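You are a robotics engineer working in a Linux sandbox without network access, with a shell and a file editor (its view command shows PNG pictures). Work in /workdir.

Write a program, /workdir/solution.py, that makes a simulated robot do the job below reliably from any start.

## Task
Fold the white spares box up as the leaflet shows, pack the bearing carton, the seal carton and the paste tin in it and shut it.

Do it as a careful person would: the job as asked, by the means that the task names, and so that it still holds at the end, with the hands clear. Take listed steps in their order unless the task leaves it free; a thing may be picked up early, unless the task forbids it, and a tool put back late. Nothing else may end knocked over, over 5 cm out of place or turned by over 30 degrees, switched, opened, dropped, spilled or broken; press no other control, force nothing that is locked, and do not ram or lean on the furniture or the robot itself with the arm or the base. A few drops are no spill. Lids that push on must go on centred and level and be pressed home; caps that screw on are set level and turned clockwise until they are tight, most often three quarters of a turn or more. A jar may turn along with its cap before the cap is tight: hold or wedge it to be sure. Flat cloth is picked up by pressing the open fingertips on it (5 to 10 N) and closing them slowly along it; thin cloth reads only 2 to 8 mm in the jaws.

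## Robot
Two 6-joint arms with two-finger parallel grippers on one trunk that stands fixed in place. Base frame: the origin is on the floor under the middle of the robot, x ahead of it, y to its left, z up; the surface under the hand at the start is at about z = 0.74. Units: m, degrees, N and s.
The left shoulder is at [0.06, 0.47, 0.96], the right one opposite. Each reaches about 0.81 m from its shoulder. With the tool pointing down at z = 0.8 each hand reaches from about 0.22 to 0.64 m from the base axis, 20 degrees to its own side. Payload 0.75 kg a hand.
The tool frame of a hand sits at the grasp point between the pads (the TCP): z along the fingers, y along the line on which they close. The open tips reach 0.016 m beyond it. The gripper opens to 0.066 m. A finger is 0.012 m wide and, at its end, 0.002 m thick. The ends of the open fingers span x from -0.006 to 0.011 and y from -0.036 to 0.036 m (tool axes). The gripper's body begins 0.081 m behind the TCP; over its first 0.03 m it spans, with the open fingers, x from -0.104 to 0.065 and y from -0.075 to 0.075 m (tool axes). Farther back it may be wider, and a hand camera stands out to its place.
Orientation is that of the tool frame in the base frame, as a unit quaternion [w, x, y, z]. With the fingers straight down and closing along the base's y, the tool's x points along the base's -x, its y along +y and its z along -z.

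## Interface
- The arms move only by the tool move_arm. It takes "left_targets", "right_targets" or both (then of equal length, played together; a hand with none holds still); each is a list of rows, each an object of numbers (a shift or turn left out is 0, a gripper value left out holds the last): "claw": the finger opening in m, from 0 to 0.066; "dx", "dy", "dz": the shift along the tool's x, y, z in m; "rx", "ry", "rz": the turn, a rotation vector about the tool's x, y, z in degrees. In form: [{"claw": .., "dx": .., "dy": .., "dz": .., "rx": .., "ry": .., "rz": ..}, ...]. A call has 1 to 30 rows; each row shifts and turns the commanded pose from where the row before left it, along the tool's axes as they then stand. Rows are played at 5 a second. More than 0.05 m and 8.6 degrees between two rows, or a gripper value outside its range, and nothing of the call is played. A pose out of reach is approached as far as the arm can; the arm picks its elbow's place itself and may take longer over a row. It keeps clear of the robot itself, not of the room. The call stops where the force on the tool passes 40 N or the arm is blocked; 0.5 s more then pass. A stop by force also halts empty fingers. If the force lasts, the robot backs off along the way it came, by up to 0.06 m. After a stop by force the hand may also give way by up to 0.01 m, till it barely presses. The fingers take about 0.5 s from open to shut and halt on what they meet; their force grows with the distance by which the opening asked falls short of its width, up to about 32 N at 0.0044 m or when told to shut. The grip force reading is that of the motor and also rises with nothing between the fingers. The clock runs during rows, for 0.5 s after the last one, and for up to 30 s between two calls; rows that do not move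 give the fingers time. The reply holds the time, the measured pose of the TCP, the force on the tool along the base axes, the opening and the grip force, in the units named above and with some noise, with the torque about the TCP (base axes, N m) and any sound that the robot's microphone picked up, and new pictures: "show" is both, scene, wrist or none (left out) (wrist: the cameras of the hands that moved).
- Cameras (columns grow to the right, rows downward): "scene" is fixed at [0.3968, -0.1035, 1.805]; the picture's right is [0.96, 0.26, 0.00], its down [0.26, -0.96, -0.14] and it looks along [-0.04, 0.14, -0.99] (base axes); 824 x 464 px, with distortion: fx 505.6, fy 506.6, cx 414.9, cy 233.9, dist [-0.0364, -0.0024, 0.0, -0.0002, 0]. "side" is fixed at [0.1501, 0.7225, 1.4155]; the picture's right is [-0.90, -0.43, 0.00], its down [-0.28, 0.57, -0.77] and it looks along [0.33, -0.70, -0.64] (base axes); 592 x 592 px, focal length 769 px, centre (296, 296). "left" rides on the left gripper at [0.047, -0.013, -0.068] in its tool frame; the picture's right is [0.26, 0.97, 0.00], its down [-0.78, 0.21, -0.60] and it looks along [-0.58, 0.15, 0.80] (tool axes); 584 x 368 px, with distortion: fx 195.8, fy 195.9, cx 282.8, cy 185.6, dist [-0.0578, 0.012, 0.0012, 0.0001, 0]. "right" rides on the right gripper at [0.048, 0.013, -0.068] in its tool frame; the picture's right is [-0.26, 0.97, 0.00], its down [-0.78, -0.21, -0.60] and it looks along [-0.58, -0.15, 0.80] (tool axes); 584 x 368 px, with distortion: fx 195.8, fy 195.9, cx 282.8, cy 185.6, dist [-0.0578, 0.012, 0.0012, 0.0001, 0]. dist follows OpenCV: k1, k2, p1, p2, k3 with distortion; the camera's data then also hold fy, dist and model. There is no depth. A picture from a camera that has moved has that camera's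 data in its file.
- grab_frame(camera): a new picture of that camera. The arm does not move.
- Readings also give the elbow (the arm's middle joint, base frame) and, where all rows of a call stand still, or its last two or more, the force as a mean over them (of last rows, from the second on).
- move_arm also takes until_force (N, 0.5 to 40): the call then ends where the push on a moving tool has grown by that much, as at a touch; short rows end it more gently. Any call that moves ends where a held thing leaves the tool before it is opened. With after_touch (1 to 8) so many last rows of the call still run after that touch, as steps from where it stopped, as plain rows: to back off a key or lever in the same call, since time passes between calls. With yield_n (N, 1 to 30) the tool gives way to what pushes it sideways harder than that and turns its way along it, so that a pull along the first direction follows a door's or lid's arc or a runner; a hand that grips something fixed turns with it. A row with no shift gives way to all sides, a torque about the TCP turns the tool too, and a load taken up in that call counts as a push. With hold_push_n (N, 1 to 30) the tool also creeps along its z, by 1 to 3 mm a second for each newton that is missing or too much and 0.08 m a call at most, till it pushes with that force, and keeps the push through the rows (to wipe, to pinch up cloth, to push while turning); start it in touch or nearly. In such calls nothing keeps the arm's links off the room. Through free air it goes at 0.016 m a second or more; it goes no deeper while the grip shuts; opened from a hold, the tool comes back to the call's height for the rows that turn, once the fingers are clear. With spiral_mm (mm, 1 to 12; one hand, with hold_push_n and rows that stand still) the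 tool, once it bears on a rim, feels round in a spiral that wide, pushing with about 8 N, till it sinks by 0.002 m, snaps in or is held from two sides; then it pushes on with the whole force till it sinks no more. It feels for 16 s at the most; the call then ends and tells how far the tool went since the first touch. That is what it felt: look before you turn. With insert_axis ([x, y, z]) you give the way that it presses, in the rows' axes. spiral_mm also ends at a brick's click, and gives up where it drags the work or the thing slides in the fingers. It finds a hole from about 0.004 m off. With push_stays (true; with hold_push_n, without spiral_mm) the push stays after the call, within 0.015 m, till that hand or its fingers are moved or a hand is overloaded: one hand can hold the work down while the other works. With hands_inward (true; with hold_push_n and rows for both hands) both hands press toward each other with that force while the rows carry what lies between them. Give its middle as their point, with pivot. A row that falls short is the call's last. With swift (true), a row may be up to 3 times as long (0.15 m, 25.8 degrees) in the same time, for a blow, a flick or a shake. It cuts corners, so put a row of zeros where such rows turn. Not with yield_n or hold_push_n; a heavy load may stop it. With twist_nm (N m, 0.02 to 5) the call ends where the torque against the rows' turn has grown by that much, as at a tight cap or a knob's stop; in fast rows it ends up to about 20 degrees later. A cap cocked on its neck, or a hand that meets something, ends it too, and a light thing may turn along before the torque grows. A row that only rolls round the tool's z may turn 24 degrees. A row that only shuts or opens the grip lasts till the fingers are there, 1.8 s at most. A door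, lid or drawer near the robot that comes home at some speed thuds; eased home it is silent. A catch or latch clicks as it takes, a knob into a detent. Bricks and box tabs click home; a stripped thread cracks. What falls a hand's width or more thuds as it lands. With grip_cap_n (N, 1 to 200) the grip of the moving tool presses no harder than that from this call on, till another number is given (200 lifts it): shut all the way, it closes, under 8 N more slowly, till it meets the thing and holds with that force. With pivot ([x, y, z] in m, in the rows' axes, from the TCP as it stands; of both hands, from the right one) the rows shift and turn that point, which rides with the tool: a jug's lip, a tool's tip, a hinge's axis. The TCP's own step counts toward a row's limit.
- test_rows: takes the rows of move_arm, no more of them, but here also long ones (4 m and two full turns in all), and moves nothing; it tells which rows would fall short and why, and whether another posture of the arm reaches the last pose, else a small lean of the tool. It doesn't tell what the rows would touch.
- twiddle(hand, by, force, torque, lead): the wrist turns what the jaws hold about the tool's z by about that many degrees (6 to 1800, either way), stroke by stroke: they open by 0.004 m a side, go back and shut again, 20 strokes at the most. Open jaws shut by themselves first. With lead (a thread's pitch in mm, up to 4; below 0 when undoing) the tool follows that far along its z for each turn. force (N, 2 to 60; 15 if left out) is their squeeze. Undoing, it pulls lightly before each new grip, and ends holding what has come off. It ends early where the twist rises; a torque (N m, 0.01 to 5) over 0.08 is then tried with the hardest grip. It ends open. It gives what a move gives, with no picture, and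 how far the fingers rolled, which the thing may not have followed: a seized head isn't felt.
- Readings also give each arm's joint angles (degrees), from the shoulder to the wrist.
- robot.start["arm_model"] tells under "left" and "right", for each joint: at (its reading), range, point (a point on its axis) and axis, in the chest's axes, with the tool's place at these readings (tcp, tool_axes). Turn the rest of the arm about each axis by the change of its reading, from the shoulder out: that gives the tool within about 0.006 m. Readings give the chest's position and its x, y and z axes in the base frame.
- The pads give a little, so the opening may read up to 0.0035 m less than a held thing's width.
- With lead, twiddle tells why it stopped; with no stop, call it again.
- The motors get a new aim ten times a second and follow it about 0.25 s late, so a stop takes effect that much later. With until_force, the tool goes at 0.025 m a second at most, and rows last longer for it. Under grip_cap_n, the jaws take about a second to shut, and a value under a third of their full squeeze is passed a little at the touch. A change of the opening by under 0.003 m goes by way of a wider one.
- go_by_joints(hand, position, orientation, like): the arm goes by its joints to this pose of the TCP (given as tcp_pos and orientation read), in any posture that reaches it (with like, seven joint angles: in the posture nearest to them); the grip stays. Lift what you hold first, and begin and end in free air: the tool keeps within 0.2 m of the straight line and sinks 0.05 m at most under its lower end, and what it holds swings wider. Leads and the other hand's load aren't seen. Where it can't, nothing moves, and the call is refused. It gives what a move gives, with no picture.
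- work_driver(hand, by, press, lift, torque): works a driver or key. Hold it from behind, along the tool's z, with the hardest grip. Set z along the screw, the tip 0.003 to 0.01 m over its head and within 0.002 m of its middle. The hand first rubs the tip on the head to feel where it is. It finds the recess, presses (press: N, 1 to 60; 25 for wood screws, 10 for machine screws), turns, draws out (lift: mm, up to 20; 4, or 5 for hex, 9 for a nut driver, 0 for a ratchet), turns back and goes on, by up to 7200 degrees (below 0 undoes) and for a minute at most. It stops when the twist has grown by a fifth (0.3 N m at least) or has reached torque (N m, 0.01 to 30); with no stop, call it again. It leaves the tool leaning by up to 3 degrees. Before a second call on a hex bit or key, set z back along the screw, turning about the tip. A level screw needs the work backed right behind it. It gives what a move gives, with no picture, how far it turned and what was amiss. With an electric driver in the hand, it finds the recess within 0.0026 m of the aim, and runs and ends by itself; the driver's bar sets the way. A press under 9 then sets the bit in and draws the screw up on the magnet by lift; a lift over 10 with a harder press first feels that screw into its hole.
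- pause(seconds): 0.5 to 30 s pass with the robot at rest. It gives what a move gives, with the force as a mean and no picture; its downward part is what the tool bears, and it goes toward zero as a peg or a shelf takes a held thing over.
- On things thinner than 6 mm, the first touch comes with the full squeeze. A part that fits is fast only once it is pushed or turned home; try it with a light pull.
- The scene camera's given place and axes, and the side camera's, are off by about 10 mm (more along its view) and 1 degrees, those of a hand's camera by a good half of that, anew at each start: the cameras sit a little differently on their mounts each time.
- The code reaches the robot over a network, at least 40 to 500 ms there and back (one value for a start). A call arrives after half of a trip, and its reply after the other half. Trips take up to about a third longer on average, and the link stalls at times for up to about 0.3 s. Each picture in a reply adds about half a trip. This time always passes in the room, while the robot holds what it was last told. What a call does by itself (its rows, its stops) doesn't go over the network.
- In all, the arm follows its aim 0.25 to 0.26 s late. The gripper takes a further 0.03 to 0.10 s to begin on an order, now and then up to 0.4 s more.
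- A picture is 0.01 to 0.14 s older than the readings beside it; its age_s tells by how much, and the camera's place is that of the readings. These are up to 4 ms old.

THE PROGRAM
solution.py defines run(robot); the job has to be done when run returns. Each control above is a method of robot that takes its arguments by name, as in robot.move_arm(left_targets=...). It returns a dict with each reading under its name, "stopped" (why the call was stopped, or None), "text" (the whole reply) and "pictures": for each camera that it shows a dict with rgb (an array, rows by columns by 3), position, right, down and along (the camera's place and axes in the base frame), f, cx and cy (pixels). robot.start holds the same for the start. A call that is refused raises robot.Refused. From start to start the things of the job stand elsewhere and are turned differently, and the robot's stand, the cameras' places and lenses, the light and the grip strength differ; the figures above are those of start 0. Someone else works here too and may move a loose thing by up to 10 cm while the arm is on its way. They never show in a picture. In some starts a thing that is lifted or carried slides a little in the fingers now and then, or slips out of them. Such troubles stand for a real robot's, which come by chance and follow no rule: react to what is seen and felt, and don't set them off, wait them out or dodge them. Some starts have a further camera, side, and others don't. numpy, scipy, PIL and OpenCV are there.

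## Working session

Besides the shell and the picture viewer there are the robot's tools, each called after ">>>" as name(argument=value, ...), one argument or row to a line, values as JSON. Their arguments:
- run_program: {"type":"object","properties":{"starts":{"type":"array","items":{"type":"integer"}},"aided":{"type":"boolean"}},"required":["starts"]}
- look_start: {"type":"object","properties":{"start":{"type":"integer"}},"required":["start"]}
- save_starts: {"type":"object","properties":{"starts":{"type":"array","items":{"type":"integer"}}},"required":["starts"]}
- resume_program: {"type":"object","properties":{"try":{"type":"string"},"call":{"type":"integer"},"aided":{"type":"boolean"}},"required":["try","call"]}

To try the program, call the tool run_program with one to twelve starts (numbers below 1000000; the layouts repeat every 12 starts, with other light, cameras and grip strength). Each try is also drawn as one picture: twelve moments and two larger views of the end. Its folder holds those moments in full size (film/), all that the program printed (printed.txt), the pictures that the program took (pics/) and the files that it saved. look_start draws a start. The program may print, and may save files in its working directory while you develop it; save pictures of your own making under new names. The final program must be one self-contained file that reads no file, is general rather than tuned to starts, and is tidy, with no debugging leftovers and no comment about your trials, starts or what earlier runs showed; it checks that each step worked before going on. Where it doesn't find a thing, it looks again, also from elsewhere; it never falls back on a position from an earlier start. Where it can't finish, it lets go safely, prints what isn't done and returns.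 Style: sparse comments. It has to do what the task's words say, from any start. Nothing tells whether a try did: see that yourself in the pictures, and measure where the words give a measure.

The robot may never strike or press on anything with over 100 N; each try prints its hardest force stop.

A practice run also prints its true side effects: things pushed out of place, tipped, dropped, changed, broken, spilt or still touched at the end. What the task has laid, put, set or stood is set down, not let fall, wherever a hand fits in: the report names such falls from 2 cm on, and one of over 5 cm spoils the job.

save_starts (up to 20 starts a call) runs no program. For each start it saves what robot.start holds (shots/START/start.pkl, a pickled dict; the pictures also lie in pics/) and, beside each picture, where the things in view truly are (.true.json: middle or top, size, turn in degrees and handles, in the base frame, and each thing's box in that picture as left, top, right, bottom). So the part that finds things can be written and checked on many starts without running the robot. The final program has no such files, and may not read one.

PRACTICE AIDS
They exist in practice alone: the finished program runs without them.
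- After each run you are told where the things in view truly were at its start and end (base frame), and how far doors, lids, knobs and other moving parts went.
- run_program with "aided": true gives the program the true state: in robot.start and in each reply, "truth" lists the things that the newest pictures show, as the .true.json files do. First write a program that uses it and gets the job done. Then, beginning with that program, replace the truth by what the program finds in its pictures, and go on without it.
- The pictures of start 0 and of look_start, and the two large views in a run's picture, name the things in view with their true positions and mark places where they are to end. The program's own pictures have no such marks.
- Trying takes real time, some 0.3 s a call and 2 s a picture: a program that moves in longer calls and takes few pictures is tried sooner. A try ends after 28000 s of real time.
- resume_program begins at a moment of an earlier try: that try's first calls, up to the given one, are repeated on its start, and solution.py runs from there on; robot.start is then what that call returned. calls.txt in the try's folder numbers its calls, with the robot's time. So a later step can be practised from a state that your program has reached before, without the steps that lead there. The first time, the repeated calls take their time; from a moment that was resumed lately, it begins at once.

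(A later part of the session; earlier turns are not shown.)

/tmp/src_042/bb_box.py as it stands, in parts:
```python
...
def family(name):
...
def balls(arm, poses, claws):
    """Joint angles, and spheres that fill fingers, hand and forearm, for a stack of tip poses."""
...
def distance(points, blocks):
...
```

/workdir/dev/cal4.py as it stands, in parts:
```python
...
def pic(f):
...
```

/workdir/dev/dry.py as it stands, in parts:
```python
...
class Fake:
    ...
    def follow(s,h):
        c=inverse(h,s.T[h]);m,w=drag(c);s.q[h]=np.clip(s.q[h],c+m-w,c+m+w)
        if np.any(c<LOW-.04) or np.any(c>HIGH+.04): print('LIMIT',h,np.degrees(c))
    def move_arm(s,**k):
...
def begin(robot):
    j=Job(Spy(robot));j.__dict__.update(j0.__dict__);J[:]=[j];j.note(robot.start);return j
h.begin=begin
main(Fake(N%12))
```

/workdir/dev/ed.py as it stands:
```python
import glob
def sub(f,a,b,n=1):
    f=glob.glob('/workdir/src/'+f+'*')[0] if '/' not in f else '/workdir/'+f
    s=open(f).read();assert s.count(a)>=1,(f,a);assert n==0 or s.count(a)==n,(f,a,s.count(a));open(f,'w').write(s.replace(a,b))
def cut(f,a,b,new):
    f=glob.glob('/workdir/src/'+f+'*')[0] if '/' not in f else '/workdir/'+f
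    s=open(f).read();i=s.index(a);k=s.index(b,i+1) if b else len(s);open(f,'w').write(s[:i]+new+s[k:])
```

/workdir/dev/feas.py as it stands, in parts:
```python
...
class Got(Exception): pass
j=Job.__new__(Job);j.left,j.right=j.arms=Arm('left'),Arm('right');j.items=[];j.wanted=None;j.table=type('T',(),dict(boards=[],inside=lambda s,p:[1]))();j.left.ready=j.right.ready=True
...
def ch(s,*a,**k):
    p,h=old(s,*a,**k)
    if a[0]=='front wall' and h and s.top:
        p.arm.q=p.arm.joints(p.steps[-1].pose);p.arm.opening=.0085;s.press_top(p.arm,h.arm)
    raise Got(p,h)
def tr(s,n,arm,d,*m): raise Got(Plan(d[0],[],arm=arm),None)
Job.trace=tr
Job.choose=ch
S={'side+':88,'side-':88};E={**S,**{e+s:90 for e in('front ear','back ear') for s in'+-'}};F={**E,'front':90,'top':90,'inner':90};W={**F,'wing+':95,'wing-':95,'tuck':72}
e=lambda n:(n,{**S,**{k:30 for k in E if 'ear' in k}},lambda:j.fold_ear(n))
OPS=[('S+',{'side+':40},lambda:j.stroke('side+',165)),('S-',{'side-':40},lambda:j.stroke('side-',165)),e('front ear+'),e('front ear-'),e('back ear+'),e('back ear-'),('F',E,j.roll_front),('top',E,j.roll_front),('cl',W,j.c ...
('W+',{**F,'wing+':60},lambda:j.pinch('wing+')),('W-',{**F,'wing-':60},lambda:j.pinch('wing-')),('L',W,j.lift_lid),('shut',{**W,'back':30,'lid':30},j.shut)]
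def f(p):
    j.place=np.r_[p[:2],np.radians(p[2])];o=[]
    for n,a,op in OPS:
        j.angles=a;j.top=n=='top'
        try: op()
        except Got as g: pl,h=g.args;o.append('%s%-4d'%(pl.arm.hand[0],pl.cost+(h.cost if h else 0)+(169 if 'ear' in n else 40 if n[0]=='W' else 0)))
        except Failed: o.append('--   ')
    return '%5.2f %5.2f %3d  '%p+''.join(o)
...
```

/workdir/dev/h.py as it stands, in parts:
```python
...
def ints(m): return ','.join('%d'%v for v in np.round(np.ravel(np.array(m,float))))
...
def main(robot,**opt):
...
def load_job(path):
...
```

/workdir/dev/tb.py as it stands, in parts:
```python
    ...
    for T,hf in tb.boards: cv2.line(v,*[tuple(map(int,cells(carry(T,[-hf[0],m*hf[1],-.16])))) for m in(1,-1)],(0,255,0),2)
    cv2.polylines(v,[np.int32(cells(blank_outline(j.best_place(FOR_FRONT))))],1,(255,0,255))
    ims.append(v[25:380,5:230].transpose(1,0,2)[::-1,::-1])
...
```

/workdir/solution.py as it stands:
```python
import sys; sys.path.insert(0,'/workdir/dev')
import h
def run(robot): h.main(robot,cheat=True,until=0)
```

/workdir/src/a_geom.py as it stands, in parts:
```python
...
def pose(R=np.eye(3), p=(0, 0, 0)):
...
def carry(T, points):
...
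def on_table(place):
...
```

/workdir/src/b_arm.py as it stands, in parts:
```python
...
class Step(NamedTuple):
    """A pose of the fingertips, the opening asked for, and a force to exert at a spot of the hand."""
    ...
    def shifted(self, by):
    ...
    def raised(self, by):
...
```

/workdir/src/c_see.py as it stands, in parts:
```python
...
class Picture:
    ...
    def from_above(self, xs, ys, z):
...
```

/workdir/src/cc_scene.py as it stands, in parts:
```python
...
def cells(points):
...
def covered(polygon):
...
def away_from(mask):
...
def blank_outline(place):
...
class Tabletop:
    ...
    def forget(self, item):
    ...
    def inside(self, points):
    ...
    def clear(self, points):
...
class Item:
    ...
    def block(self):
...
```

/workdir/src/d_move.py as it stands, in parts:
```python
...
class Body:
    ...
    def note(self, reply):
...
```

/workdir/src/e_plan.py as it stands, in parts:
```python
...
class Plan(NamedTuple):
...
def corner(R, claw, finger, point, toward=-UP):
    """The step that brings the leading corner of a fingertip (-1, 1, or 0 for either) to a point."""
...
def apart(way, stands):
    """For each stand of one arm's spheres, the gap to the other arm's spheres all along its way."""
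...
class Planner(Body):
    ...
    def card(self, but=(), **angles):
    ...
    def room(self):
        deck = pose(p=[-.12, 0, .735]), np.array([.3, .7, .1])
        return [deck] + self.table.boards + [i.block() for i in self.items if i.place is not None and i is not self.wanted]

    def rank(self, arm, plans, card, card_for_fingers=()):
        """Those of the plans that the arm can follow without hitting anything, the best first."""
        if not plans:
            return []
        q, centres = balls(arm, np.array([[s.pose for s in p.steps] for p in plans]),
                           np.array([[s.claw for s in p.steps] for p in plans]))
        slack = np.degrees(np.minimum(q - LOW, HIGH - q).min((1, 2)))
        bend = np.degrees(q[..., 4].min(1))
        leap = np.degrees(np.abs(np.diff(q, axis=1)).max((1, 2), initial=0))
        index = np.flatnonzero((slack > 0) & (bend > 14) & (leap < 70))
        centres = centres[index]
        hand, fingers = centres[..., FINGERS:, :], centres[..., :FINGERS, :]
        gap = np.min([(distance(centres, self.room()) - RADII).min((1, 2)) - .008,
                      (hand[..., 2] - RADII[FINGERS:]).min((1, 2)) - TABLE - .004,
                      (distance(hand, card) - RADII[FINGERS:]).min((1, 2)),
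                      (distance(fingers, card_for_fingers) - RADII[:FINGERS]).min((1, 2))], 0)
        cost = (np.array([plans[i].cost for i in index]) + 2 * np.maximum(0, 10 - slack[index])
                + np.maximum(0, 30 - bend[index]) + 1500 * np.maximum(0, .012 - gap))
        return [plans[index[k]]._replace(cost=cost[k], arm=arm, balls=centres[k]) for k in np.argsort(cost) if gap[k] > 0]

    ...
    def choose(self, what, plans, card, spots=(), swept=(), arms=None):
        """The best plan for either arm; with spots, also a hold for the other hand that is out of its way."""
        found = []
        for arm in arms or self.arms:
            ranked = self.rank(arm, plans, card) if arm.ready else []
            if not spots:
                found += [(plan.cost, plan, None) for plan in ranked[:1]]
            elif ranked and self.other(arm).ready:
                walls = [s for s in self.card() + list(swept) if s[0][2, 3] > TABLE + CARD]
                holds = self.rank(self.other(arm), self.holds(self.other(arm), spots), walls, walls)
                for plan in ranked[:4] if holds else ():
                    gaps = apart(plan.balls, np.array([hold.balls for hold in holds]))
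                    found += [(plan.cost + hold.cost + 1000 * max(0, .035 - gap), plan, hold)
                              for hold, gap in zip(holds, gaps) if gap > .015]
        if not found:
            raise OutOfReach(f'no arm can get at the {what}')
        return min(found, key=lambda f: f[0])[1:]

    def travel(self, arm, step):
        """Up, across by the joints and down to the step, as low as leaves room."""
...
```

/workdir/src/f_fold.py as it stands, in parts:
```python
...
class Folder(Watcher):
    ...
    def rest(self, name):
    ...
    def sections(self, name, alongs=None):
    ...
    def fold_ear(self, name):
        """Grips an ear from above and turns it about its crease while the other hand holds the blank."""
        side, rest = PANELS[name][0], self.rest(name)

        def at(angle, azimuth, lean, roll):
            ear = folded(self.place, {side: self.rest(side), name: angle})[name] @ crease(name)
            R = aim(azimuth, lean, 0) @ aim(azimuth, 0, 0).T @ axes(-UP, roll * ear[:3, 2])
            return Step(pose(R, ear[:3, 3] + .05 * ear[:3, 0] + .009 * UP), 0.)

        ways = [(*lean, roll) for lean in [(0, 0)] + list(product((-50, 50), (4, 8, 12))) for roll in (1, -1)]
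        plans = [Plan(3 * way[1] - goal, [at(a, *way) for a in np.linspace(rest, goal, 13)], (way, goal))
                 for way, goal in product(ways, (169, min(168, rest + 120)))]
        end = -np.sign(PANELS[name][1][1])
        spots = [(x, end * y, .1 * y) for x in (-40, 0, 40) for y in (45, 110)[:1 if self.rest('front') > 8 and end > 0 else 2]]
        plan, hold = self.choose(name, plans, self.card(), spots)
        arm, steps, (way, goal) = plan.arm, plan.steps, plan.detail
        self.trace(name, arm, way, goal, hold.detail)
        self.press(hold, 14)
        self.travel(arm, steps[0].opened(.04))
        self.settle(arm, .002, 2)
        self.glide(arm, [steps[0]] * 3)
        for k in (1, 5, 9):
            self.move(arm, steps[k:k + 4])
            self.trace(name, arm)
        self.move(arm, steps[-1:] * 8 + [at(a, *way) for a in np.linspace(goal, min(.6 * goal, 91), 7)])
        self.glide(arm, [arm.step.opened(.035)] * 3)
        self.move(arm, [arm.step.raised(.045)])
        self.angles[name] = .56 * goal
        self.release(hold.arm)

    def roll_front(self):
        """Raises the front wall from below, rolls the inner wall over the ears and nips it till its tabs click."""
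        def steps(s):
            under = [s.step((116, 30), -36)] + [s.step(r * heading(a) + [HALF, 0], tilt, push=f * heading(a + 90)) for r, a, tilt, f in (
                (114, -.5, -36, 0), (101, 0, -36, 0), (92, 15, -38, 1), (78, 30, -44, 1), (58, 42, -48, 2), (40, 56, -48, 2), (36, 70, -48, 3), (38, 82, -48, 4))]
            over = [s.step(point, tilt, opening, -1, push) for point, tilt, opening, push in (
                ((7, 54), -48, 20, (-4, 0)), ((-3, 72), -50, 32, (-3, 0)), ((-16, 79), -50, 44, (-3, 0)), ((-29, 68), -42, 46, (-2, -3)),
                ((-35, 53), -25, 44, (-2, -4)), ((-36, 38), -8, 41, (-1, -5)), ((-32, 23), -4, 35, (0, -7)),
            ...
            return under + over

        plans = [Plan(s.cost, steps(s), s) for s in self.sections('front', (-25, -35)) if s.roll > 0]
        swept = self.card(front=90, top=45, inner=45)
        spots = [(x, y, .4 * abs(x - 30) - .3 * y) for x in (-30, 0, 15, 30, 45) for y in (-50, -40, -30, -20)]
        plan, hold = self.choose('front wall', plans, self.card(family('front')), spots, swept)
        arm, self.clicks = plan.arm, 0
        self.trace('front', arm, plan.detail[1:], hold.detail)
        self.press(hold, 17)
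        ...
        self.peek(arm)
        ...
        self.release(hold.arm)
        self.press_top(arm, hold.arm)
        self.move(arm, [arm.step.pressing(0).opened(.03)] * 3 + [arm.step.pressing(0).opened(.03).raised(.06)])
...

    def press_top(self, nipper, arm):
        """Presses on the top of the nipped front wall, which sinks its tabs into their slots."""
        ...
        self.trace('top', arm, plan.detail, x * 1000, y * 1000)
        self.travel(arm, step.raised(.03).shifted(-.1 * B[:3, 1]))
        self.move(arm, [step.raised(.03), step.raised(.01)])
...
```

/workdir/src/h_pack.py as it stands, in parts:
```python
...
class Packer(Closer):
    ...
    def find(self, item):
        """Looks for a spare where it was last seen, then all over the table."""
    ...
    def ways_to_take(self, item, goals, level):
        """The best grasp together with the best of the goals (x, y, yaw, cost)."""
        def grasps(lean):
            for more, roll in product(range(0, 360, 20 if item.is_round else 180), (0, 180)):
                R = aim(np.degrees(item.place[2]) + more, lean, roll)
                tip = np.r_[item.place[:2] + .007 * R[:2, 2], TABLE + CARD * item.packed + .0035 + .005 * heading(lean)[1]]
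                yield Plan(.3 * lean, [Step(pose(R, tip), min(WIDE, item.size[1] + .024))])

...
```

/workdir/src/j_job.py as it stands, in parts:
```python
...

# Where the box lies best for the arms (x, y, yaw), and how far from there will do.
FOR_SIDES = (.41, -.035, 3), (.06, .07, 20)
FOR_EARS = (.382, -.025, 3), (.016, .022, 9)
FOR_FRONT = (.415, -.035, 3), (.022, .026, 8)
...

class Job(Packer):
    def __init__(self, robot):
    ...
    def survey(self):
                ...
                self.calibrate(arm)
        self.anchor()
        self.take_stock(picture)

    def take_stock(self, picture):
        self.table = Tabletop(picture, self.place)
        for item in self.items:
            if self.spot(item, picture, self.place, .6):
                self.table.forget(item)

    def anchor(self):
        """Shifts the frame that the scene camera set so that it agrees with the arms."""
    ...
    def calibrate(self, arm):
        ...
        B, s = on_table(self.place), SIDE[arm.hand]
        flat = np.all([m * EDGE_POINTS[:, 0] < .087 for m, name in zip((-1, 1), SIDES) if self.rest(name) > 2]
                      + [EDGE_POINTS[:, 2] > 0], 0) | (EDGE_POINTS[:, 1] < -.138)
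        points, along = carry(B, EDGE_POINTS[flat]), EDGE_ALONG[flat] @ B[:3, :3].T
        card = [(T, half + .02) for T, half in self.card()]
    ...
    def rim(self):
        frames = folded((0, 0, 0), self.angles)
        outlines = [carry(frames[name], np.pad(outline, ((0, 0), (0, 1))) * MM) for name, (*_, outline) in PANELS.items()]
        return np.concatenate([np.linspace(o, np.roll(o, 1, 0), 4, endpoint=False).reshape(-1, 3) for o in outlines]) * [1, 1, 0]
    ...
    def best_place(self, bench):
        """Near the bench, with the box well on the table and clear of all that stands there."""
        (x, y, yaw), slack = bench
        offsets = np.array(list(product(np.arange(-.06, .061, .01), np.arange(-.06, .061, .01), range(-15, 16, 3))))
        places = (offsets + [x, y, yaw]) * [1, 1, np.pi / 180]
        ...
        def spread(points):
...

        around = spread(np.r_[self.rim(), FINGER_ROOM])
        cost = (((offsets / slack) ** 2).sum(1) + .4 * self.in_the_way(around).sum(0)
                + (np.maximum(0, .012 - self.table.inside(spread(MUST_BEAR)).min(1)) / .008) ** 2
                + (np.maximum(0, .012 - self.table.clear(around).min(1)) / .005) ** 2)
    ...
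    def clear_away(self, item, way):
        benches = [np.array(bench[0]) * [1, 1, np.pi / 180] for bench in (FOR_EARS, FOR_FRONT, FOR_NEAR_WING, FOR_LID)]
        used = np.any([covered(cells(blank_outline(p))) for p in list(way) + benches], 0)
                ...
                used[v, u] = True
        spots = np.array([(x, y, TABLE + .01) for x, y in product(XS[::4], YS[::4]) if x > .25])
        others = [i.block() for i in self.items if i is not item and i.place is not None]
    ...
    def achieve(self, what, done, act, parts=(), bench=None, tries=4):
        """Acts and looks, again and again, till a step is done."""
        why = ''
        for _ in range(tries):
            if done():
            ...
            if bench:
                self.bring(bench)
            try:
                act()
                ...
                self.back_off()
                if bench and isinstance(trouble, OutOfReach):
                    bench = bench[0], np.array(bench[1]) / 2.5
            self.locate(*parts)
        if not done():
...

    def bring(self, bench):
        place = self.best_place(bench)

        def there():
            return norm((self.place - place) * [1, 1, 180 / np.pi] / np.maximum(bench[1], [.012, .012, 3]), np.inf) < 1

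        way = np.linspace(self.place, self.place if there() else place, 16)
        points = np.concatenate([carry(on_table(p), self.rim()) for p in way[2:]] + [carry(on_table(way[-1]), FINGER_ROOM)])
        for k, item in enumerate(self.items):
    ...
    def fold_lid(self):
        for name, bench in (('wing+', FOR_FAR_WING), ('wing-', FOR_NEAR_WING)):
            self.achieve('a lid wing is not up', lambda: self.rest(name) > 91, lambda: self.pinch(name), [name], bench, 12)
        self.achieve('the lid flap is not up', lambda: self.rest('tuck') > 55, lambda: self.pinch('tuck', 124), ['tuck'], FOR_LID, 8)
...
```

```bash
cd /workdir && dev/py - <<'EOF'
from ed import *
sub('f_',"""        plans = [Plan(s.cost, steps(s), s) for s in self.sections('front', (-25, -35)) if s.roll > 0]
""","""        presses, plans = self.presses(), []
        for s in self.sections('front', (-35, -25, 25, 35)) if presses else ():
            way = steps(s)
            gaps = apart(balls(self.left, way[-1].pose, way[-1].claw)[1], np.array([p.balls for p in presses]))
            costs = [p.cost for p in presses] + 1000 * np.maximum(0, .035 - gaps) + 1000 * (gaps < .012)
            if s.roll > 0 and costs.min() < 1000:
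                plans.append(Plan(s.cost + costs.min(), way, (s, presses[np.argmin(costs)])))
""")
sub('f_',"self.card(family('front')), spots, swept)\n        arm, self.clicks = plan.arm, 0\n        self.trace('front', arm, plan.detail[1:], hold.detail)",
 "self.card(family('front')), spots, swept, [self.left])\n        arm, self.clicks = plan.arm, 0\n        self.trace('front', arm, plan.detail[0][1:], hold.detail, plan.detail[1].detail)")
sub('f_',"self.press_top(arm, hold.arm)","self.press_top(arm, plan.detail[1])")
cut('f_',"    def press_top","        self.travel(arm, step.raised(.03).shifted",'''    def presses(self):
        B, plans = on_table(self.place), []
        for along, lean, tilt, roll in product((-.07, -.055, .055, .07), range(-45, 46, 5), (0, 9, 17), (90, -90)):
            step = corner(B[:3, :3] @ rot('x', np.radians(tilt)) @ aim(0, lean, roll), 0., 0, carry(B, [along, .079, .055]))
            plans.append(Plan(.3 * abs(lean) + .8 * tilt, [Step(pose(step.pose[:3, :3], carry(B, [along, .079, z])), 0.) for z in (.055, .095)],
                              (along * 1000, lean, tilt, roll)))
        return self.rank(self.right, plans, self.card(front=90, top=90, inner=90))

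    def press_top(self, nipper, plan):
        """Presses on the top of the nipped front wall, which sinks its tabs into their slots."""
        B, arm = on_table(self.place), plan.arm
        y = carry(inv(B), nipper.tip[:3, 3])[1] + nipper.opening / 2 - .0065
        step = plan.steps[0].shifted((y - .079) * B[:3, 1])
        self.trace('top', arm, y * 1000)
''')
sub('f_',"""            step = corner(B[:3, :3] @ rot('x', np.radians(tilt)) @ aim(0, lean, roll), 0., 0, carry(B, [along, .079, .055]))
""","""            R = B[:3, :3] @ rot('x', np.radians(tilt)) @ aim(0, lean, roll)
""")
sub('f_',"pose(step.pose[:3, :3], carry(B, [along","pose(R, carry(B, [along")
sub('f_',"""        plan, hold = self.choose(name, plans, self.card(), spots)
""","""        if self.rest('front') < 8 and name == 'front ear+':
            spots += [(-65, y, 25) for y in (110, 165)]
        plan, hold = self.choose(name, plans, self.card(), spots)
""")
cut('dev/feas.py',"    if a[0]=='front wall' and h","Job.choose=ch","    raise Got(p,h)\n")
sub('dev/feas.py',"('top',E,j.roll_front),","")
sub('dev/feas.py',"        except Failed:","        except Failed:") 
sub('dev/feas.py',"if n[0]=='W' else 0)))","if n[0]=='W' else 0)))\n        except 0 .__class__.__base__.__subclasses__ if 0 else KeyboardInterrupt: pass") if 0 else None
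sub('dev/feas.py',"def f(p):","if len(sys.argv)>4: OPS=[o for o in OPS if o[0] in sys.argv[4].split(',')]\ndef f(p):")
sub('dev/feas.py',"if n[0]=='W' else 0)))","if n[0]=='W' else 0))+(ints(pl.detail[0][1:3])+' '+ints(pl.detail[1].detail) if n=='F' else ''))")
EOF
python3 dev/feas.py '(.38,.41,.44)' '(-.035,-.06,-.09,-.12,-.15,-.19,-.23)' '(-10,-25)' 'front ear+,F' | pr -2 -t -w 110;  python3 dev/feas.py '(.38,.41,.44)' '(-.01,-.035,-.06,-.09)' '(3,)' 'front ear+,F' | pr -2 -t -w 110
```

```text
		 f+   F
		 f+   Fmultiprocessing.pool.RemoteTraceback: 
"""
Traceback (most recent call last):
  File "/workdir/dev/feas.py", line 20, in f
    try: op()
         ~~^^
  File "/workdir/src/f_fold.py", line 198, in roll_front
    costs = [p.cost for p in presses] + 1000 * np.maximum(0, .035 - gaps) + 1000 * (gaps < .012)
            ~~~~~~~~~~~~~~~~~~~~~~~~~~^~~~~~~~~~~~~~~~~~~~~~~~~~~~~~~~~~~
ValueError: operands could not be broadcast together with shapes (420,) (420,2) 
"""

The above exception was the direct cause of the following exception:

Traceback (most recent call last):
  File "/workdir/dev/feas.py", line 25, in <module>
    for r in Pool(2).map(f,[(x,y,a) for a in eval(sys.argv[3]) for x in eval(sys.argv[1]) for y in eval(sys.argv[2])]): print(r)
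             ~~~~~~~~~~~^^^^^^^^^^^^^^^^^^^^^^^^^^^^^^^^^^^^^^^^^^^^^^^^^^^^^^^^^^^^^^^^^^^^^^^^^^^^^^^^^^^^^^^^^^^^^^
ValueError: operands could not be broadcast together with shapes (420,) (420,2) 
multiprocessing.pool.RemoteTraceback: 
"""
Traceback (most recent call last):
  File "/workdir/dev/feas.py", line 20, in f
    try: op()
         ~~^^
  File "/workdir/src/f_fold.py", line 198, in roll_front
    costs = [p.cost for p in presses] + 1000 * np.maximum(0, .035 - gaps) + 1000 * (gaps < .012)
            ~~~~~~~~~~~~~~~~~~~~~~~~~~^~~~~~~~~~~~~~~~~~~~~~~~~~~~~~~~~~~
ValueError: operands could not be broadcast together with shapes (170,) (170,2) 
"""

The above exception was the direct cause of the following exception:

Traceback (most recent call last):
  File "/workdir/dev/feas.py", line 25, in <module>
    for r in Pool(2).map(f,[(x,y,a) for a in eval(sys.argv[3]) for x in eval(sys.argv[1]) for y in eval(sys.argv[2])]): print(r)
             ~~~~~~~~~~~^^^^^^^^^^^^^^^^^^^^^^^^^^^^^^^^^^^^^^^^^^^^^^^^^^^^^^^^^^^^^^^^^^^^^^^^^^^^^^^^^^^^^^^^^^^^^^
ValueError: operands could not be broadcast together with shapes (170,) (170,2) 
```

```bash
cd /workdir && dev/py - <<'EOF'
from ed import *
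sub('f_',"np.array([p.balls for p in presses]))","np.array([p.balls for p in presses])).min(1)")
sub('e_p',"np.array([hold.balls for hold in holds]))","np.array([hold.balls[0] for hold in holds]))")
EOF
python3 dev/feas.py '(.38,.41,.44)' '(-.035,-.06,-.09,-.12,-.15,-.19,-.23)' '(-10,-25)' 'front ear+,F' 2>&1| pr -2 -t -w 110;  python3 dev/feas.py '(.38,.41,.44)' '(-.01,-.035,-.06,-.09)' '(3,)' 'front ear+,F' 2>&1 | pr -2 -t -w 110
```

```text
		 f+   F				        0.38 -0.04 -25	l80  l97  -25,0 -70,35,17,90
 0.38 -0.04 -10	 l59  l73  -35,0 -70,30,17,90	        0.38 -0.06 -25	--   l95  35,-20 70,-25,17,90
 0.38 -0.06 -10	 l81  l84  -35,0 -70,30,17,90	        0.38 -0.09 -25	r78  l79  35,-20 70,-25,17,90
 0.38 -0.09 -10	 r80  l107 -25,-10 -70,30,17,90	        0.38 -0.12 -25	r60  l66  35,-20 70,-30,17,90
 0.38 -0.12 -10	 r61  --			        0.38 -0.15 -25	r43  l62  35,-20 70,-35,17,90
 0.38 -0.15 -10	 r43  --			        0.38 -0.19 -25	r34  l69  35,-30 70,-25,0,90
 0.38 -0.19 -10	 r35  --			        0.38 -0.23 -25	r34  --
 0.38 -0.23 -10	 r35  --			        0.41 -0.04 -25	--   l112 -35,-10 -70,40,17,90
 0.41 -0.04 -10	 l80  l83  -35,-10 -70,45,9,90	        0.41 -0.06 -25	--   l117 -25,-10 -70,45,17,90
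 0.41 -0.06 -10	 --   l94  -35,-10 -70,45,9,90	        0.41 -0.09 -25	--   l99  25,-30 70,-20,17,90
 0.41 -0.09 -10	 --   l129 -35,-20 -70,45,17,90	        0.41 -0.12 -25	r78  l82  35,-20 70,-25,17,90
 0.41 -0.12 -10	 r78  --			        0.41 -0.15 -25	r60  l68  35,-30 70,-25,17,90
 0.41 -0.15 -10	 r60  --			        0.41 -0.19 -25	r39  --
 0.41 -0.19 -10	 r38  --			        0.41 -0.23 -25	r34  --
 0.41 -0.23 -10	 r35  --			        0.44 -0.04 -25	--   --
 0.44 -0.04 -10	 --   l100 -35,-10 -70,45,9,90	        0.44 -0.06 -25	--   --
 0.44 -0.06 -10	 --   l114 -25,-10 -70,45,9,90	        0.44 -0.09 -25	--   --
 0.44 -0.09 -10	 --   --			        0.44 -0.12 -25	--   l87  35,-30 70,-15,17,90
 0.44 -0.12 -10	 --   --			        0.44 -0.15 -25	r79  l82  35,-30 70,-20,17,90
 0.44 -0.15 -10	 r78  --			        0.44 -0.19 -25	r59  --
 0.44 -0.19 -10	 r56  --			        0.44 -0.23 -25	r43  --
 0.44 -0.23 -10	 r37  --			       41.51419544219971
		 f+   F				        0.41 -0.06   3	l83  l67  -35,0 -70,40,0,-90
 0.38 -0.01   3	 l29  l41  -35,10 -70,20,0,-90	        0.41 -0.09   3	--   l97  -35,-10 -70,45,0,90
 0.38 -0.04   3	 l44  l57  -25,10 -70,25,0,-90	        0.44 -0.01   3	l62  l47  -35,0 -70,40,0,-90
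 0.38 -0.06   3	 l59  l65  -25,10 -70,25,0,-90	        0.44 -0.04   3	l85  l61  -35,0 -70,40,0,-90
 0.38 -0.09   3	 r80  l81  -35,0 -70,25,0,-90	        0.44 -0.06   3	--   l90  -35,-10 -70,45,0,-90
 0.41 -0.01   3	 l45  l56  -35,0 -70,35,0,-90	        0.44 -0.09   3	--   --
 0.41 -0.04   3	 l59  l57  -35,0 -70,35,0,-90	       20.01607632637024
```

```bash
cd /workdir && dev/py - <<'EOF'
from ed import *
sub('f_',"""        if self.rest('front') < 8 and name == 'front ear+':
            spots += [(-65, y, 25) for y in (110, 165)]
""","""        if self.rest('front') < 8:
            spots += [(x, y, 25) for x in (-65, 0, 50) for y in (110, 165)]
""")
EOF
python3 dev/feas.py '(.37,.395)' '(-.11,-.135,-.16,-.19)' '(-20,-27,-34)' 2>&1 | cut -c1-120; python3 dev/feas.py '(.41,.44)' '(-.1,-.13,-.16)' '(-5,-12,-18)' 'cl,W+,W-,L,shut' 2>&1 | pr -2 -t -w 100
```

```text
                 S+   S-   f+   f-   b+   b-   F    cl   W+   W-   L    shut 
 0.37 -0.11 -20  r12  l14  r62  l32  r15  r20  l79  35,-20 70,-30,17,90l4   r5   r38  r11  --   
 0.37 -0.14 -20  r12  l20  r46  l46  r17  r23  l73  35,-20 70,-35,17,90l10  r5   r38  r10  --   
 0.37 -0.16 -20  r16  l30  r35  r44  r17  r22  l72  35,-20 70,-35,17,90l15  r5   r38  r8   --   
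 0.37 -0.19 -20  r18  l39  r35  r41  r24  r25  --   l31  r6   r38  r5   --   
 0.40 -0.11 -20  r12  l20  r76  l39  r17  r23  l92  35,-20 70,-25,17,90l6   r5   r2   r10  r28  
 0.40 -0.14 -20  r14  l24  r61  r43  r17  r23  l81  35,-20 70,-25,17,90l12  r5   r3   r8   r26  
 0.40 -0.16 -20  r16  l31  r47  r41  r21  r23  l87  35,-20 70,-30,17,90l22  r5   r4   r7   r23  
 0.40 -0.19 -20  r20  l48  r35  r41  r27  r28  --   l39  r6   r5   r4   r18  
 0.37 -0.11 -27  r12  l17  r59  l32  r17  r23  l61  35,-20 70,-35,17,90l4   r5   --   --   --   
 0.37 -0.14 -27  r13  l25  r45  l47  r18  r26  l55  35,-20 70,-35,17,90l12  r5   --   --   --   
 0.37 -0.16 -27  r16  l30  r35  r43  r21  r24  l58  35,-20 70,-35,9,90l19  r5   --   r26  --   
 0.37 -0.19 -27  r19  l42  r34  r41  r27  r27  l65  35,-30 70,-25,0,90l32  r5   --   r21  --   
 0.40 -0.11 -27  r12  l22  r74  l40  r18  r25  l71  35,-30 70,-25,17,90l12  r4   r21  --   --   
 0.40 -0.14 -27  r16  l27  r60  l56  r19  r27  l65  35,-20 70,-30,17,90l14  r5   r21  r20  --   
 0.40 -0.16 -27  r16  l35  r45  r41  r24  r27  l61  35,-30 70,-25,9,90l23  r5   r21  r14  --   
 0.40 -0.19 -27  r20  l56  r34  r43  r31  r31  l73  35,-30 70,-25,0,90l41  r5   r21  r11  --   
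 0.37 -0.11 -34  r14  l22  r56  l36  r17  r25  l55  35,-20 70,-35,17,90l9   r19  --   --   --   
 0.37 -0.14 -34  r16  l25  r42  l50  r19  r27  l51  35,-20 70,-35,9,90l12  r19  --   --   --   
 0.37 -0.16 -34  r17  l32  r35  l66  r27  r27  l50  35,-30 70,-25,0,-90l22  r19  --   --   --   
 0.37 -0.19 -34  r20  l56  r35  r52  r31  r31  l55  35,-30 70,-25,0,-90l35  r19  --   --   --   
 0.40 -0.11 -34  r14  l22  r69  l43  r19  r27  l61  35,-20 70,-35,17,90l12  r2   --   --   --   
 0.40 -0.14 -34  r14  l29  r57  l58  r24  r27  l55  35,-20 70,-35,17,90l19  r5   --   --   --   
 0.40 -0.16 -34  r16  l42  r44  r48  r28  r28  l53  35,-30 70,-20,0,90l26  r5   r69  --   --   
 0.40 -0.19 -34  r22  --   r35  r52  r31  r31  l58  35,-30 70,-25,0,-90l43  r5   r65  r34  --   
99.4700095653534
		 cl   W+   W-	L    shut	   0.44 -0.10 -12  l12	r5   r0	  r0   r0
 0.41 -0.10  -5	 l4   r5   r0	r0   r0		   0.44 -0.13 -12  l20	r5   r0	  r0   r0
 0.41 -0.13  -5	 l12  r6   r0	r0   r0		   0.44 -0.16 -12  l36	r5   r0	  r0   r0
 0.41 -0.16  -5	 l26  r9   r0	r0   r0		   0.41 -0.10 -18  l5	r5   r0	  r8   r14
 0.44 -0.10  -5	 l8   r5   r0	r0   r0		   0.41 -0.13 -18  l12	r5   r0	  r6   r13
 0.44 -0.13  -5	 l18  r6   r0	r0   r0		   0.41 -0.16 -18  l26	r5   r0	  r4   r10
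 0.44 -0.16  -5	 l37  r9   r0	r0   r0		   0.44 -0.10 -18  l12	r5   r0	  r0   r4
 0.41 -0.10 -12	 l4   r5   r0	r0   r2		   0.44 -0.13 -18  l22	r5   r0	  r0   r3
 0.41 -0.13 -12	 l12  r5   r0	r0   r1		   0.44 -0.16 -18  l36	r5   r0	  r0   r2
 0.41 -0.16 -12	 l26  r5   r0	r0   r0		  4.709617853164673
```

```bash
cd /workdir && dev/py - <<'EOF'
from ed import *
cut('j_',"# Where the box lies best","VIEWS =",'''# For each step: where the box lies best for the arms (x, y, yaw) and how far from there will do,
# between the arms or, where the table doesn't reach there, before the right one.
BENCHES = ({'sides': ((.405, -.035, 3), (.035, .05, 16)), 'ears': ((.382, -.025, 3), (.016, .022, 9)),
            'front': ((.405, -.025, 3), (.022, .022, 8)), 'wing+': ((.42, -.035, 2), (.045, .05, 12)),
            'wing-': ((.425, -.03, 8), (.03, .05, 7)), 'lid': ((.415, -.02, 1), (.025, .035, 7))},
           {'sides': ((.38, -.16, -26), (.025, .025, 8)), 'ears': ((.375, -.175, -26), (.016, .016, 6)),
            'front': ((.378, -.155, -29), (.018, .022, 5)), 'wing+': ((.41, -.14, -15), (.045, .05, 14)),
            'wing-': ((.425, -.13, -10), (.03, .04, 7)), 'lid': ((.42, -.125, -11), (.022, .025, 5))})
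FINGER_ROOM = {'sides': list(product((-150, 150), range(-60, 61, 30))), 'ears': [(0, 0)], 'front': [(x, 215) for x in range(-50, 51, 25)],
               'wing+': [(140, -230), (140, -200)], 'wing-': [(-140, -230), (-140, -200)], 'lid': [(0, -345), (0, -375)]}
MUST_BEAR = [(-70, -60), (-70, 40), (70, 60), (0, 145), (-70, -260)]
''')
sub('j_',"class Job(Packer):","""def flat(points):
    return np.pad(points, ((0, 0), (0, 1))) * MM


class Job(Packer):""")
sub('j_',"        self.anchor()\n        self.take_stock(picture)\n","""        self.anchor()
        self.take_stock(picture)
        for item in self.items:
            if item.place is None:
                self.find(item)
                self.table.forget(item)
        self.benches = min(BENCHES, key=lambda benches: norm(benches['sides'][0][:2] - self.place[:2]))
""")
sub('j_',"np.pad(outline, ((0, 0), (0, 1))) * MM)","flat(outline))")
sub('j_',"(x, y, yaw), slack = bench\n","(x, y, yaw), slack = self.benches[bench]\n")
sub('j_',"self.rim(), FINGER_ROOM]","self.rim(), flat(FINGER_ROOM[bench])]")
sub('j_',"spread(MUST_BEAR)","spread(flat(MUST_BEAR))")
cut('j_',"        benches = [np","        spots = np","""        used = np.any([covered(cells(blank_outline(p))) for p in way], 0)
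        for bench, (place, _) in self.benches.items():
            place = np.array(place) * [1, 1, np.pi / 180]
            used |= covered(cells(blank_outline(place)))
            for u, v in np.int32(cells(carry(on_table(place), flat(FINGER_ROOM[bench])))):
                used[v, u] = True
""")
sub('j_',"""        why = ''
""","""        why, slack = '', 1.
""")
sub('j_',"self.bring(bench)\n","self.bring(bench, slack)\n")
sub('j_',"""                if bench and isinstance(trouble, OutOfReach):
                    bench = bench[0], np.array(bench[1]) / 2.5
""","""                if isinstance(trouble, OutOfReach):
                    slack /= 2.5
""")
sub('j_',"def bring(self, bench):\n        place = self.best_place(bench)","def bring(self, bench, slack=1.):\n        place, within = self.best_place(bench), np.maximum(slack * np.array(self.benches[bench][1]), [.012, .012, 3])")
sub('j_',"np.maximum(bench[1], [.012, .012, 3])","within")
sub('j_',"on_table(way[-1]), FINGER_ROOM)","on_table(way[-1]), flat(FINGER_ROOM[bench]))")
sub('j_',"""        for name, bench in (('wing+', FOR_FAR_WING), ('wing-', FOR_NEAR_WING)):""","""        for name in ('wing+', 'wing-'):""")
sub('j_',"[name], bench, 12)","[name], name, 12)")
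for a,b in (('FOR_SIDES','sides'),('FOR_EARS','ears'),('FOR_FRONT','front'),('FOR_LID','lid')): sub('j_',a,repr(b),0)
sub('j_',"        flat = np.all(","        lying = np.all(");sub('j_',"EDGE_POINTS[flat]), EDGE_ALONG[flat]","EDGE_POINTS[lying]), EDGE_ALONG[lying]")
sub('dev/dry.py',"J[:]=[j];j.note(robot.start);return j","""J[:]=[j];j.note(robot.start)
    if 'benches' not in j.__dict__:
        from cal4 import pic
        p=pic('/workdir/runs/044_start%d/pics/003_scene.png'%N);p.pose=j.scene_pose;Job.spot=Packer.spot;j.take_stock(p);Job.spot=spot
        j.benches=min(BENCHES, key=lambda benches: norm(benches['sides'][0][:2] - j.place[:2]))
    return j""")
sub('dev/dry.py',"if np.any(c<LOW-.04) or np.any(c>HIGH+.04): print('LIMIT',h,np.degrees(c))","if (np.any(c<LOW-.04) or np.any(c>HIGH+.04)) and s.t>s.__dict__.get('lt',-9)+5: s.lt=s.t;print('LIMIT',h,np.degrees(c))")
EOF
dev/py dev/dry.py 044_start20 > /tmp/dry20.txt 2>&1 & dev/py dev/dry.py 044_start23 > /tmp/dry23.txt 2>&1; wait; for i in 20 23; do echo "== $i"; cat /tmp/dry$i.txt | sed 's/: =>.*//' | cut -c1-120 | head -50| tr '\n' ';'; done
```

```text
== 20
;0 bearing carton 0.83 458,14,236; ;0 seal carton 0.91 510,-47,-6; ;0 paste tin 0.88 373,-24,0; ;## fold_sides t=0 ;3 TROUBLE the bearing carton is in the way (no arm can take the bearing carton there) 0.00 ; => 386,-271,-33 ;13 TROUBLE the bearing carton is in the way (no arm can take the bearing carton there) 0.00 ; => 386,-271,-33 ;23 TROUBLE the bearing carton is in the way (no arm can take the bearing carton there) 0.00 ; => 386,-271,-33 ;33 TROUBLE the bearing carton is in the way (no arm can take the bearing carton there) 0.00 ; => 386,-271,-33 ;FAILED fold_sides: the bearing carton is in the way (no arm can take the bearing carton there) n=40 t=63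 real=0 cpu=2 ;== 23
;0 bearing carton 0.79 510,14,206; ;0 seal carton 0.73 377,-58,212; ;0 paste tin 0.92 641,-168,0; ;## fold_sides t=0 ;3 bearing carton R 510,14,206 400,-566,236 32;33 seal carton R 377,-58,212 336,-646,212 0;57 side- R 0,0,1 8 33,55,42;77 side- R 0,0,1 15 47,50,78;97 side- R 0,0,1 21 47,16,131;116 slide R 0,0,1 380,-160,-26;131 side+ R 0,0,-1 8 33,55,42;151 side+ R -30,0,1 0 -40,60,35,-30,135: LIMIT left [ -71.1   70.6   40.9  -37.3   48.9 -155.2];=> 380,-160,-26 ;179 side- L -60,20,1 -12 0,-60,8,-90,0;## fold_ears t=400 ;206 front ear+ R 50,8,1 100 0,165,46,-30,-135;230 front ear- R 0,0,-1 169 0,165,46,-60,-135;254 back ear+ R 0,0,1 169 -40,110,22,0,0;278 back ear- R -50,8,-1 169 -40,110,22,-30,-90;## fold_front t=627 ;302 inner R 12,-20,-1 8 26,57,34: LIMIT right [ 59.6  71.   34.3 -21.4  76.7 -91.7];=> 380,-160,-26 ;326 front L 35,-20,1 30,-20,22,60,-135 70,-35,17,90: ;342 top R 80;## fold_lid t=765 ;366 wing+ R 10,-10,-1 8 33,47,43;388 wing+ R 10,-10,-1 22 47,42,93;410 wing+ R 10,-10,-1 28 47,21,131;429 wing+ R 10,-10,-1 44 40,7,172;448 slide R 0,0,1 425,-130,-10;463 wing- R -10,10,1 8 33,47,43;482 wing- R -10,10,-1 22 47,42,93;500 wing- R -10,10,1 28 40,24,124;519 wing- R -10,0,1 44 26,9,172;538 tuck R 0,0,-1 8 33,47,43;557 tuck R 0,0,-1 22 47,43,92;575 tuck R 0,0,-1 28 47,26,124;## pack_all t=1243 ;596 paste tin R 641,-168,0 419,-165,250 32;622 seal carton R 336,-646,212 399,-106,260 0;651 bearing carton R 400,-566,236 470,-116,170 0;## close t=1395 ;676 lid R 1,38,1;702 lid R 0,0,-1;729 lid R -1 0,0,1;DONE n=779 t=1613 real=46 cpu=49 Sn88 Sf88 Efn93 Eff93 Ebn93 Ebf93 F90 T90 I90 B90 L90 Wn95 Wf95 K88;
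```

```bash
cd /workdir && dev/py - <<'EOF'
from ed import *
sub('e_p',"        slack = np.degrees(","        q[..., 1] += .04 * (centres[..., 0, 2] < TABLE + .015)\n        slack = np.degrees(")
sub('j_',"['inner'], 'front', 5)","['inner'], 'ears', 5)")
sub('j_',"(.378, -.155, -29)","(.376, -.16, -29)")
EOF
dev/py - <<'EOF'
from cal4 import *
j=load_job('044_start20');p=pic('runs/044_start20/pics/003_scene.png');p.pose=j.scene_pose;j.trace=lambda *a:0;j.take_stock(p);j.benches=BENCHES[1]
way=np.linspace(j.place,j.best_place('sides'),16);used = np.any([covered(cells(blank_outline(q))) for q in way], 0)
for bench,(place,_) in j.benches.items(): used |= covered(cells(blank_outline(np.array(place)*[1,1,np.pi/180])))
S=np.stack([*np.meshgrid(XS,YS),np.full(used.shape,TABLE+.01)],-1)
v=p.from_above(XS,YS,TABLE).astype(np.uint8)[...,::-1].copy()
for f,c in((away_from(used)-.045,(255,0,255)),(j.table.inside(S)-.04,(255,0,0)),(j.table.clear(S)-.04,(0,0,255)),(distance(S,j.table.boards)-.045,(0,255,0)),(norm(S[...,:2]-[.06,-.47],axis=2)-.66,(0,255,255))): v[abs(f)<.003]=c
cv2.imwrite('my/a.png',cv2.resize(v[60:300,25:220].transpose(1,0,2)[::-1,::-1],None,fx=2,fy=2))
EOF
```

```text
(no output)
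```

View /workdir/my/a.png

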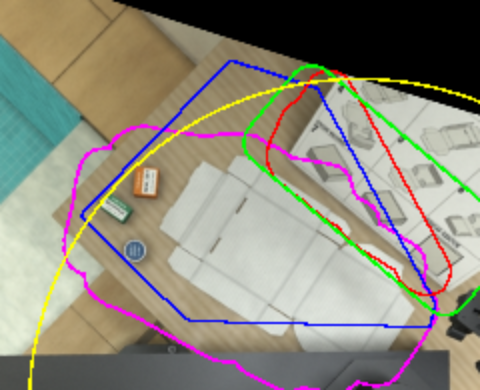

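```bash
cd /workdir && dev/py - <<'EOF'
from cal4 import *
j=load_job('044_start20');p=pic('runs/044_start20/pics/003_scene.png');p.pose=j.scene_pose;j.trace=lambda *a:0;j.take_stock(p);j.benches=BENCHES[1]
print(j.table.boards[0][1]*1e3)
way=np.linspace(j.place,j.best_place('sides'),16)
r=j.rank
def rank(*a): o=r(*a);print(len(a[1]),len(o),end='; ');return o
j.rank=rank
def take(item,goals):
    print(np.array(goals)[::12,:2].T*1e3);j.wanted=item;j.ways_to_take(item,goals,0)
j.take=take
try: j.clear_away(j.items[0],way)
except Exception as e: print(repr(e))
EOF
```

```text
[ 60.  234.3 170. ]
[[ 640.  640.  640.  624.  640.  656.  656.  624.  640.  656.  624.  624.  624.  656.  640.  672.  640.  656.  640.  672.  624.  672.  656.  672.  672.  656.  688.
   624.  688.  672.  624.  656.  688.  672.  688.  688.  608.  704.  608.  688.  704.  704.  640.  688.  624.  608.  704.  672.  704.  640.  704.  704.  656.  624.
   720.  720.  672.  720.  688.  720.]
 [-230. -214. -198. -230. -182. -246. -230. -214. -166. -214. -166. -198. -182. -198. -150. -246. -246. -182. -134. -230. -150. -262. -166. -214. -198. -150. -262.
  -246. -246. -182. -134. -262. -230. -166. -278. -214. -166. -278. -182. -198. -262. -246. -262. -182. -118. -150. -230. -278. -214. -118. -294. -198. -134. -102.
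  -246. -230. -150. -214. -294. -262.]]
0 0; 4 0; 4 0; 4 0; 4 0; 4 0; 4 0; 0 0; OutOfReach('no arm can take the bearing carton there')
```

```bash
cd /workdir && dev/py - <<'EOF'
from ed import *
sub('e_p',"        return [deck] + self.table.boards + [i.block() for i in self.items if i.place is not None and i is not self.wanted]",
"""        loose = [item.block() for item in self.items if item.place is not None and item is not self.wanted]
        return [deck] + self.table.boards + [(T, half - .007) for T, half in loose]""")
sub('h_p',"for more, roll in product(range(0, 360, 20 if item.is_round else 180), (0, 180)):","for more, roll, play in product(range(0, 360, 20 if item.is_round else 180), (0, 180), (.022, .012)):")
sub('h_p',"Plan(.3 * lean, [Step(pose(R, tip), min(WIDE, item.size[1] + .024))])","Plan(.3 * lean - 900 * play, [Step(pose(R, tip), min(WIDE, item.size[1] + play))])")
EOF
dev/py dev/dry.py 044_start20 > /tmp/dry20.txt 2>&1 & dev/py dev/dry.py 044_start13 > /tmp/dry13.txt 2>&1; wait; for i in 20 13; do echo "== $i"; cat /tmp/dry$i.txt | sed 's/: =>.*//' | grep -v -E 'wing|tuck' | cut -c1-120 | head -40| tr '\n' ';'; done
```

```text
== 20
;0 bearing carton 0.83 458,14,236; ;0 seal carton 0.91 510,-47,-6; ;0 paste tin 0.88 373,-24,0; ;## fold_sides t=0 ;3 bearing carton R 458,14,236 624,-230,536 24;32 seal carton R 510,-47,-6 624,-150,24 32;57 paste tin R 373,-24,0 704,-198,270 40;81 side- R 0,0,1 8 33,55,42;99 side- R 0,0,1 15 47,50,78;119 side- R 0,0,1 21 47,16,131;138 slide R 0,0,1 380,-160,-26;153 side+ R 0,0,-1 8 33,55,42;173 side+ R -30,0,1 0 -40,60,35,-30,135: LIMIT left [ -71.1   70.6   40.9  -37.3   48.9 -155.2];=> 380,-160,-26 ;201 side- L -60,20,1 -12 0,-60,8,-90,0;## fold_ears t=427 ;228 front ear+ R 50,8,-1 169 -65,165,35,-60,0;252 front ear-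 R 50,4,-1 169 -65,165,46,-60,-135;276 back ear+ R 0,0,1 169 -40,110,22,-30,0;300 back ear- R -50,8,-1 169 -40,110,22,-30,-90;## fold_front t=657 ;324 inner L 0,-30,1 8 26,57,34;344 front L 35,-20,1 30,-20,22,60,-135 70,-35,17,90: ;360 top R 80;## fold_lid t=779 ;461 slide R 0,0,1 425,-120,-10;## pack_all t=1257 ;612 paste tin R 704,-198,270 419,-155,30 40;638 seal carton R 624,-150,24 394,-95,-10 24;664 bearing carton R 624,-230,536 464,-110,170 16;## close t=1398 ;689 lid R -1,30,1;714 lid R 0,10,1;744 lid R -1 0,0,1;DONE n=794 t=1630 real=37 cpu=38 Sn88 Sf88 Efn93 Eff93 Ebn93 Ebf93 F90 T90 I90 B90 L90 Wn95 Wf95 K88;== 13
;0 bearing carton 0.80 396,258,320; ;0 seal carton 0.91 525,231,267; ;0 paste tin 0.91 626,233,0; ;## fold_sides t=0 ;0 side- R 60,0,1 8 33,55,42;20 side- R 60,-10,1 15 33,55,61;40 side- R 60,-10,1 21 33,20,117;59 slide R 0,0,1 405,-35,3;74 side+ R -60,10,1 8 33,55,42;95 side+ R -60,20,1 0 0,60,8,30,-90;125 side- L -60,0,1 0 0,-60,35,60,0;## fold_ears t=300 ;153 slide L 0,0,1 382,-25,3;168 front ear+ L -50,4,-1 169 -40,-110,8,-90,0;192 front ear- R 50,12,-1 169 50,165,22,-90,135;216 back ear+ R 0,0,1 169 -40,110,8,-60,45;242 back ear- R 0,0,1 169 40,110,8,-60,-135;## fold_front t=566 ;266 inner L 12,0,1 8 33,56,42;286 slide L 0,0,1 405,-25,3;301 front L -35,0,1 15,-30,46,30,0 -70,35,0,-90: ;317 top R 81;## fold_lid t=719 ;## pack_all t=1175 ;559 paste tin L 626,233,0 407,-61,323 24;585 seal carton L 525,231,267 369,-13,183 8;611 bearing carton L 396,258,320 441,-1,93 16;## close t=1318 ;636 lid R 1,38,1;661 lid R 0,0,1;690 lid R -1 0,0,1;DONE n=740 t=1544 real=37 cpu=39 Sn88 Sf88 Efn93 Eff93 Ebn93 Ebf93 F90 T90 I90 B90 L90 Wn95 Wf95 K88;
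```

```bash
cd /workdir && sed -i "s/s.lt=s.t;print('LIMIT',h,np.degrees(c))/s.lt=s.t;print('LIMIT',h,np.degrees(c),[f.name for f in traceback.extract_stack()][4:-3])/" dev/dry.py; timeout 25 dev/py -u dev/dry.py 044_start20 2>&1 | grep -m1 LIMIT
```

```text
173 side+ R -30,0,1 0 -40,60,35,-30,135: LIMIT left [ -71.1   70.6   40.9  -37.3   48.9 -155.2] ['<lambda>', 'g', 'stroke', 'press', 'move', 'play']
```

```bash
cd /workdir && sed -i 's/cheat=True,until=0)/cheat=True,full=True)/' solution.py
```

```text
(no output)
```

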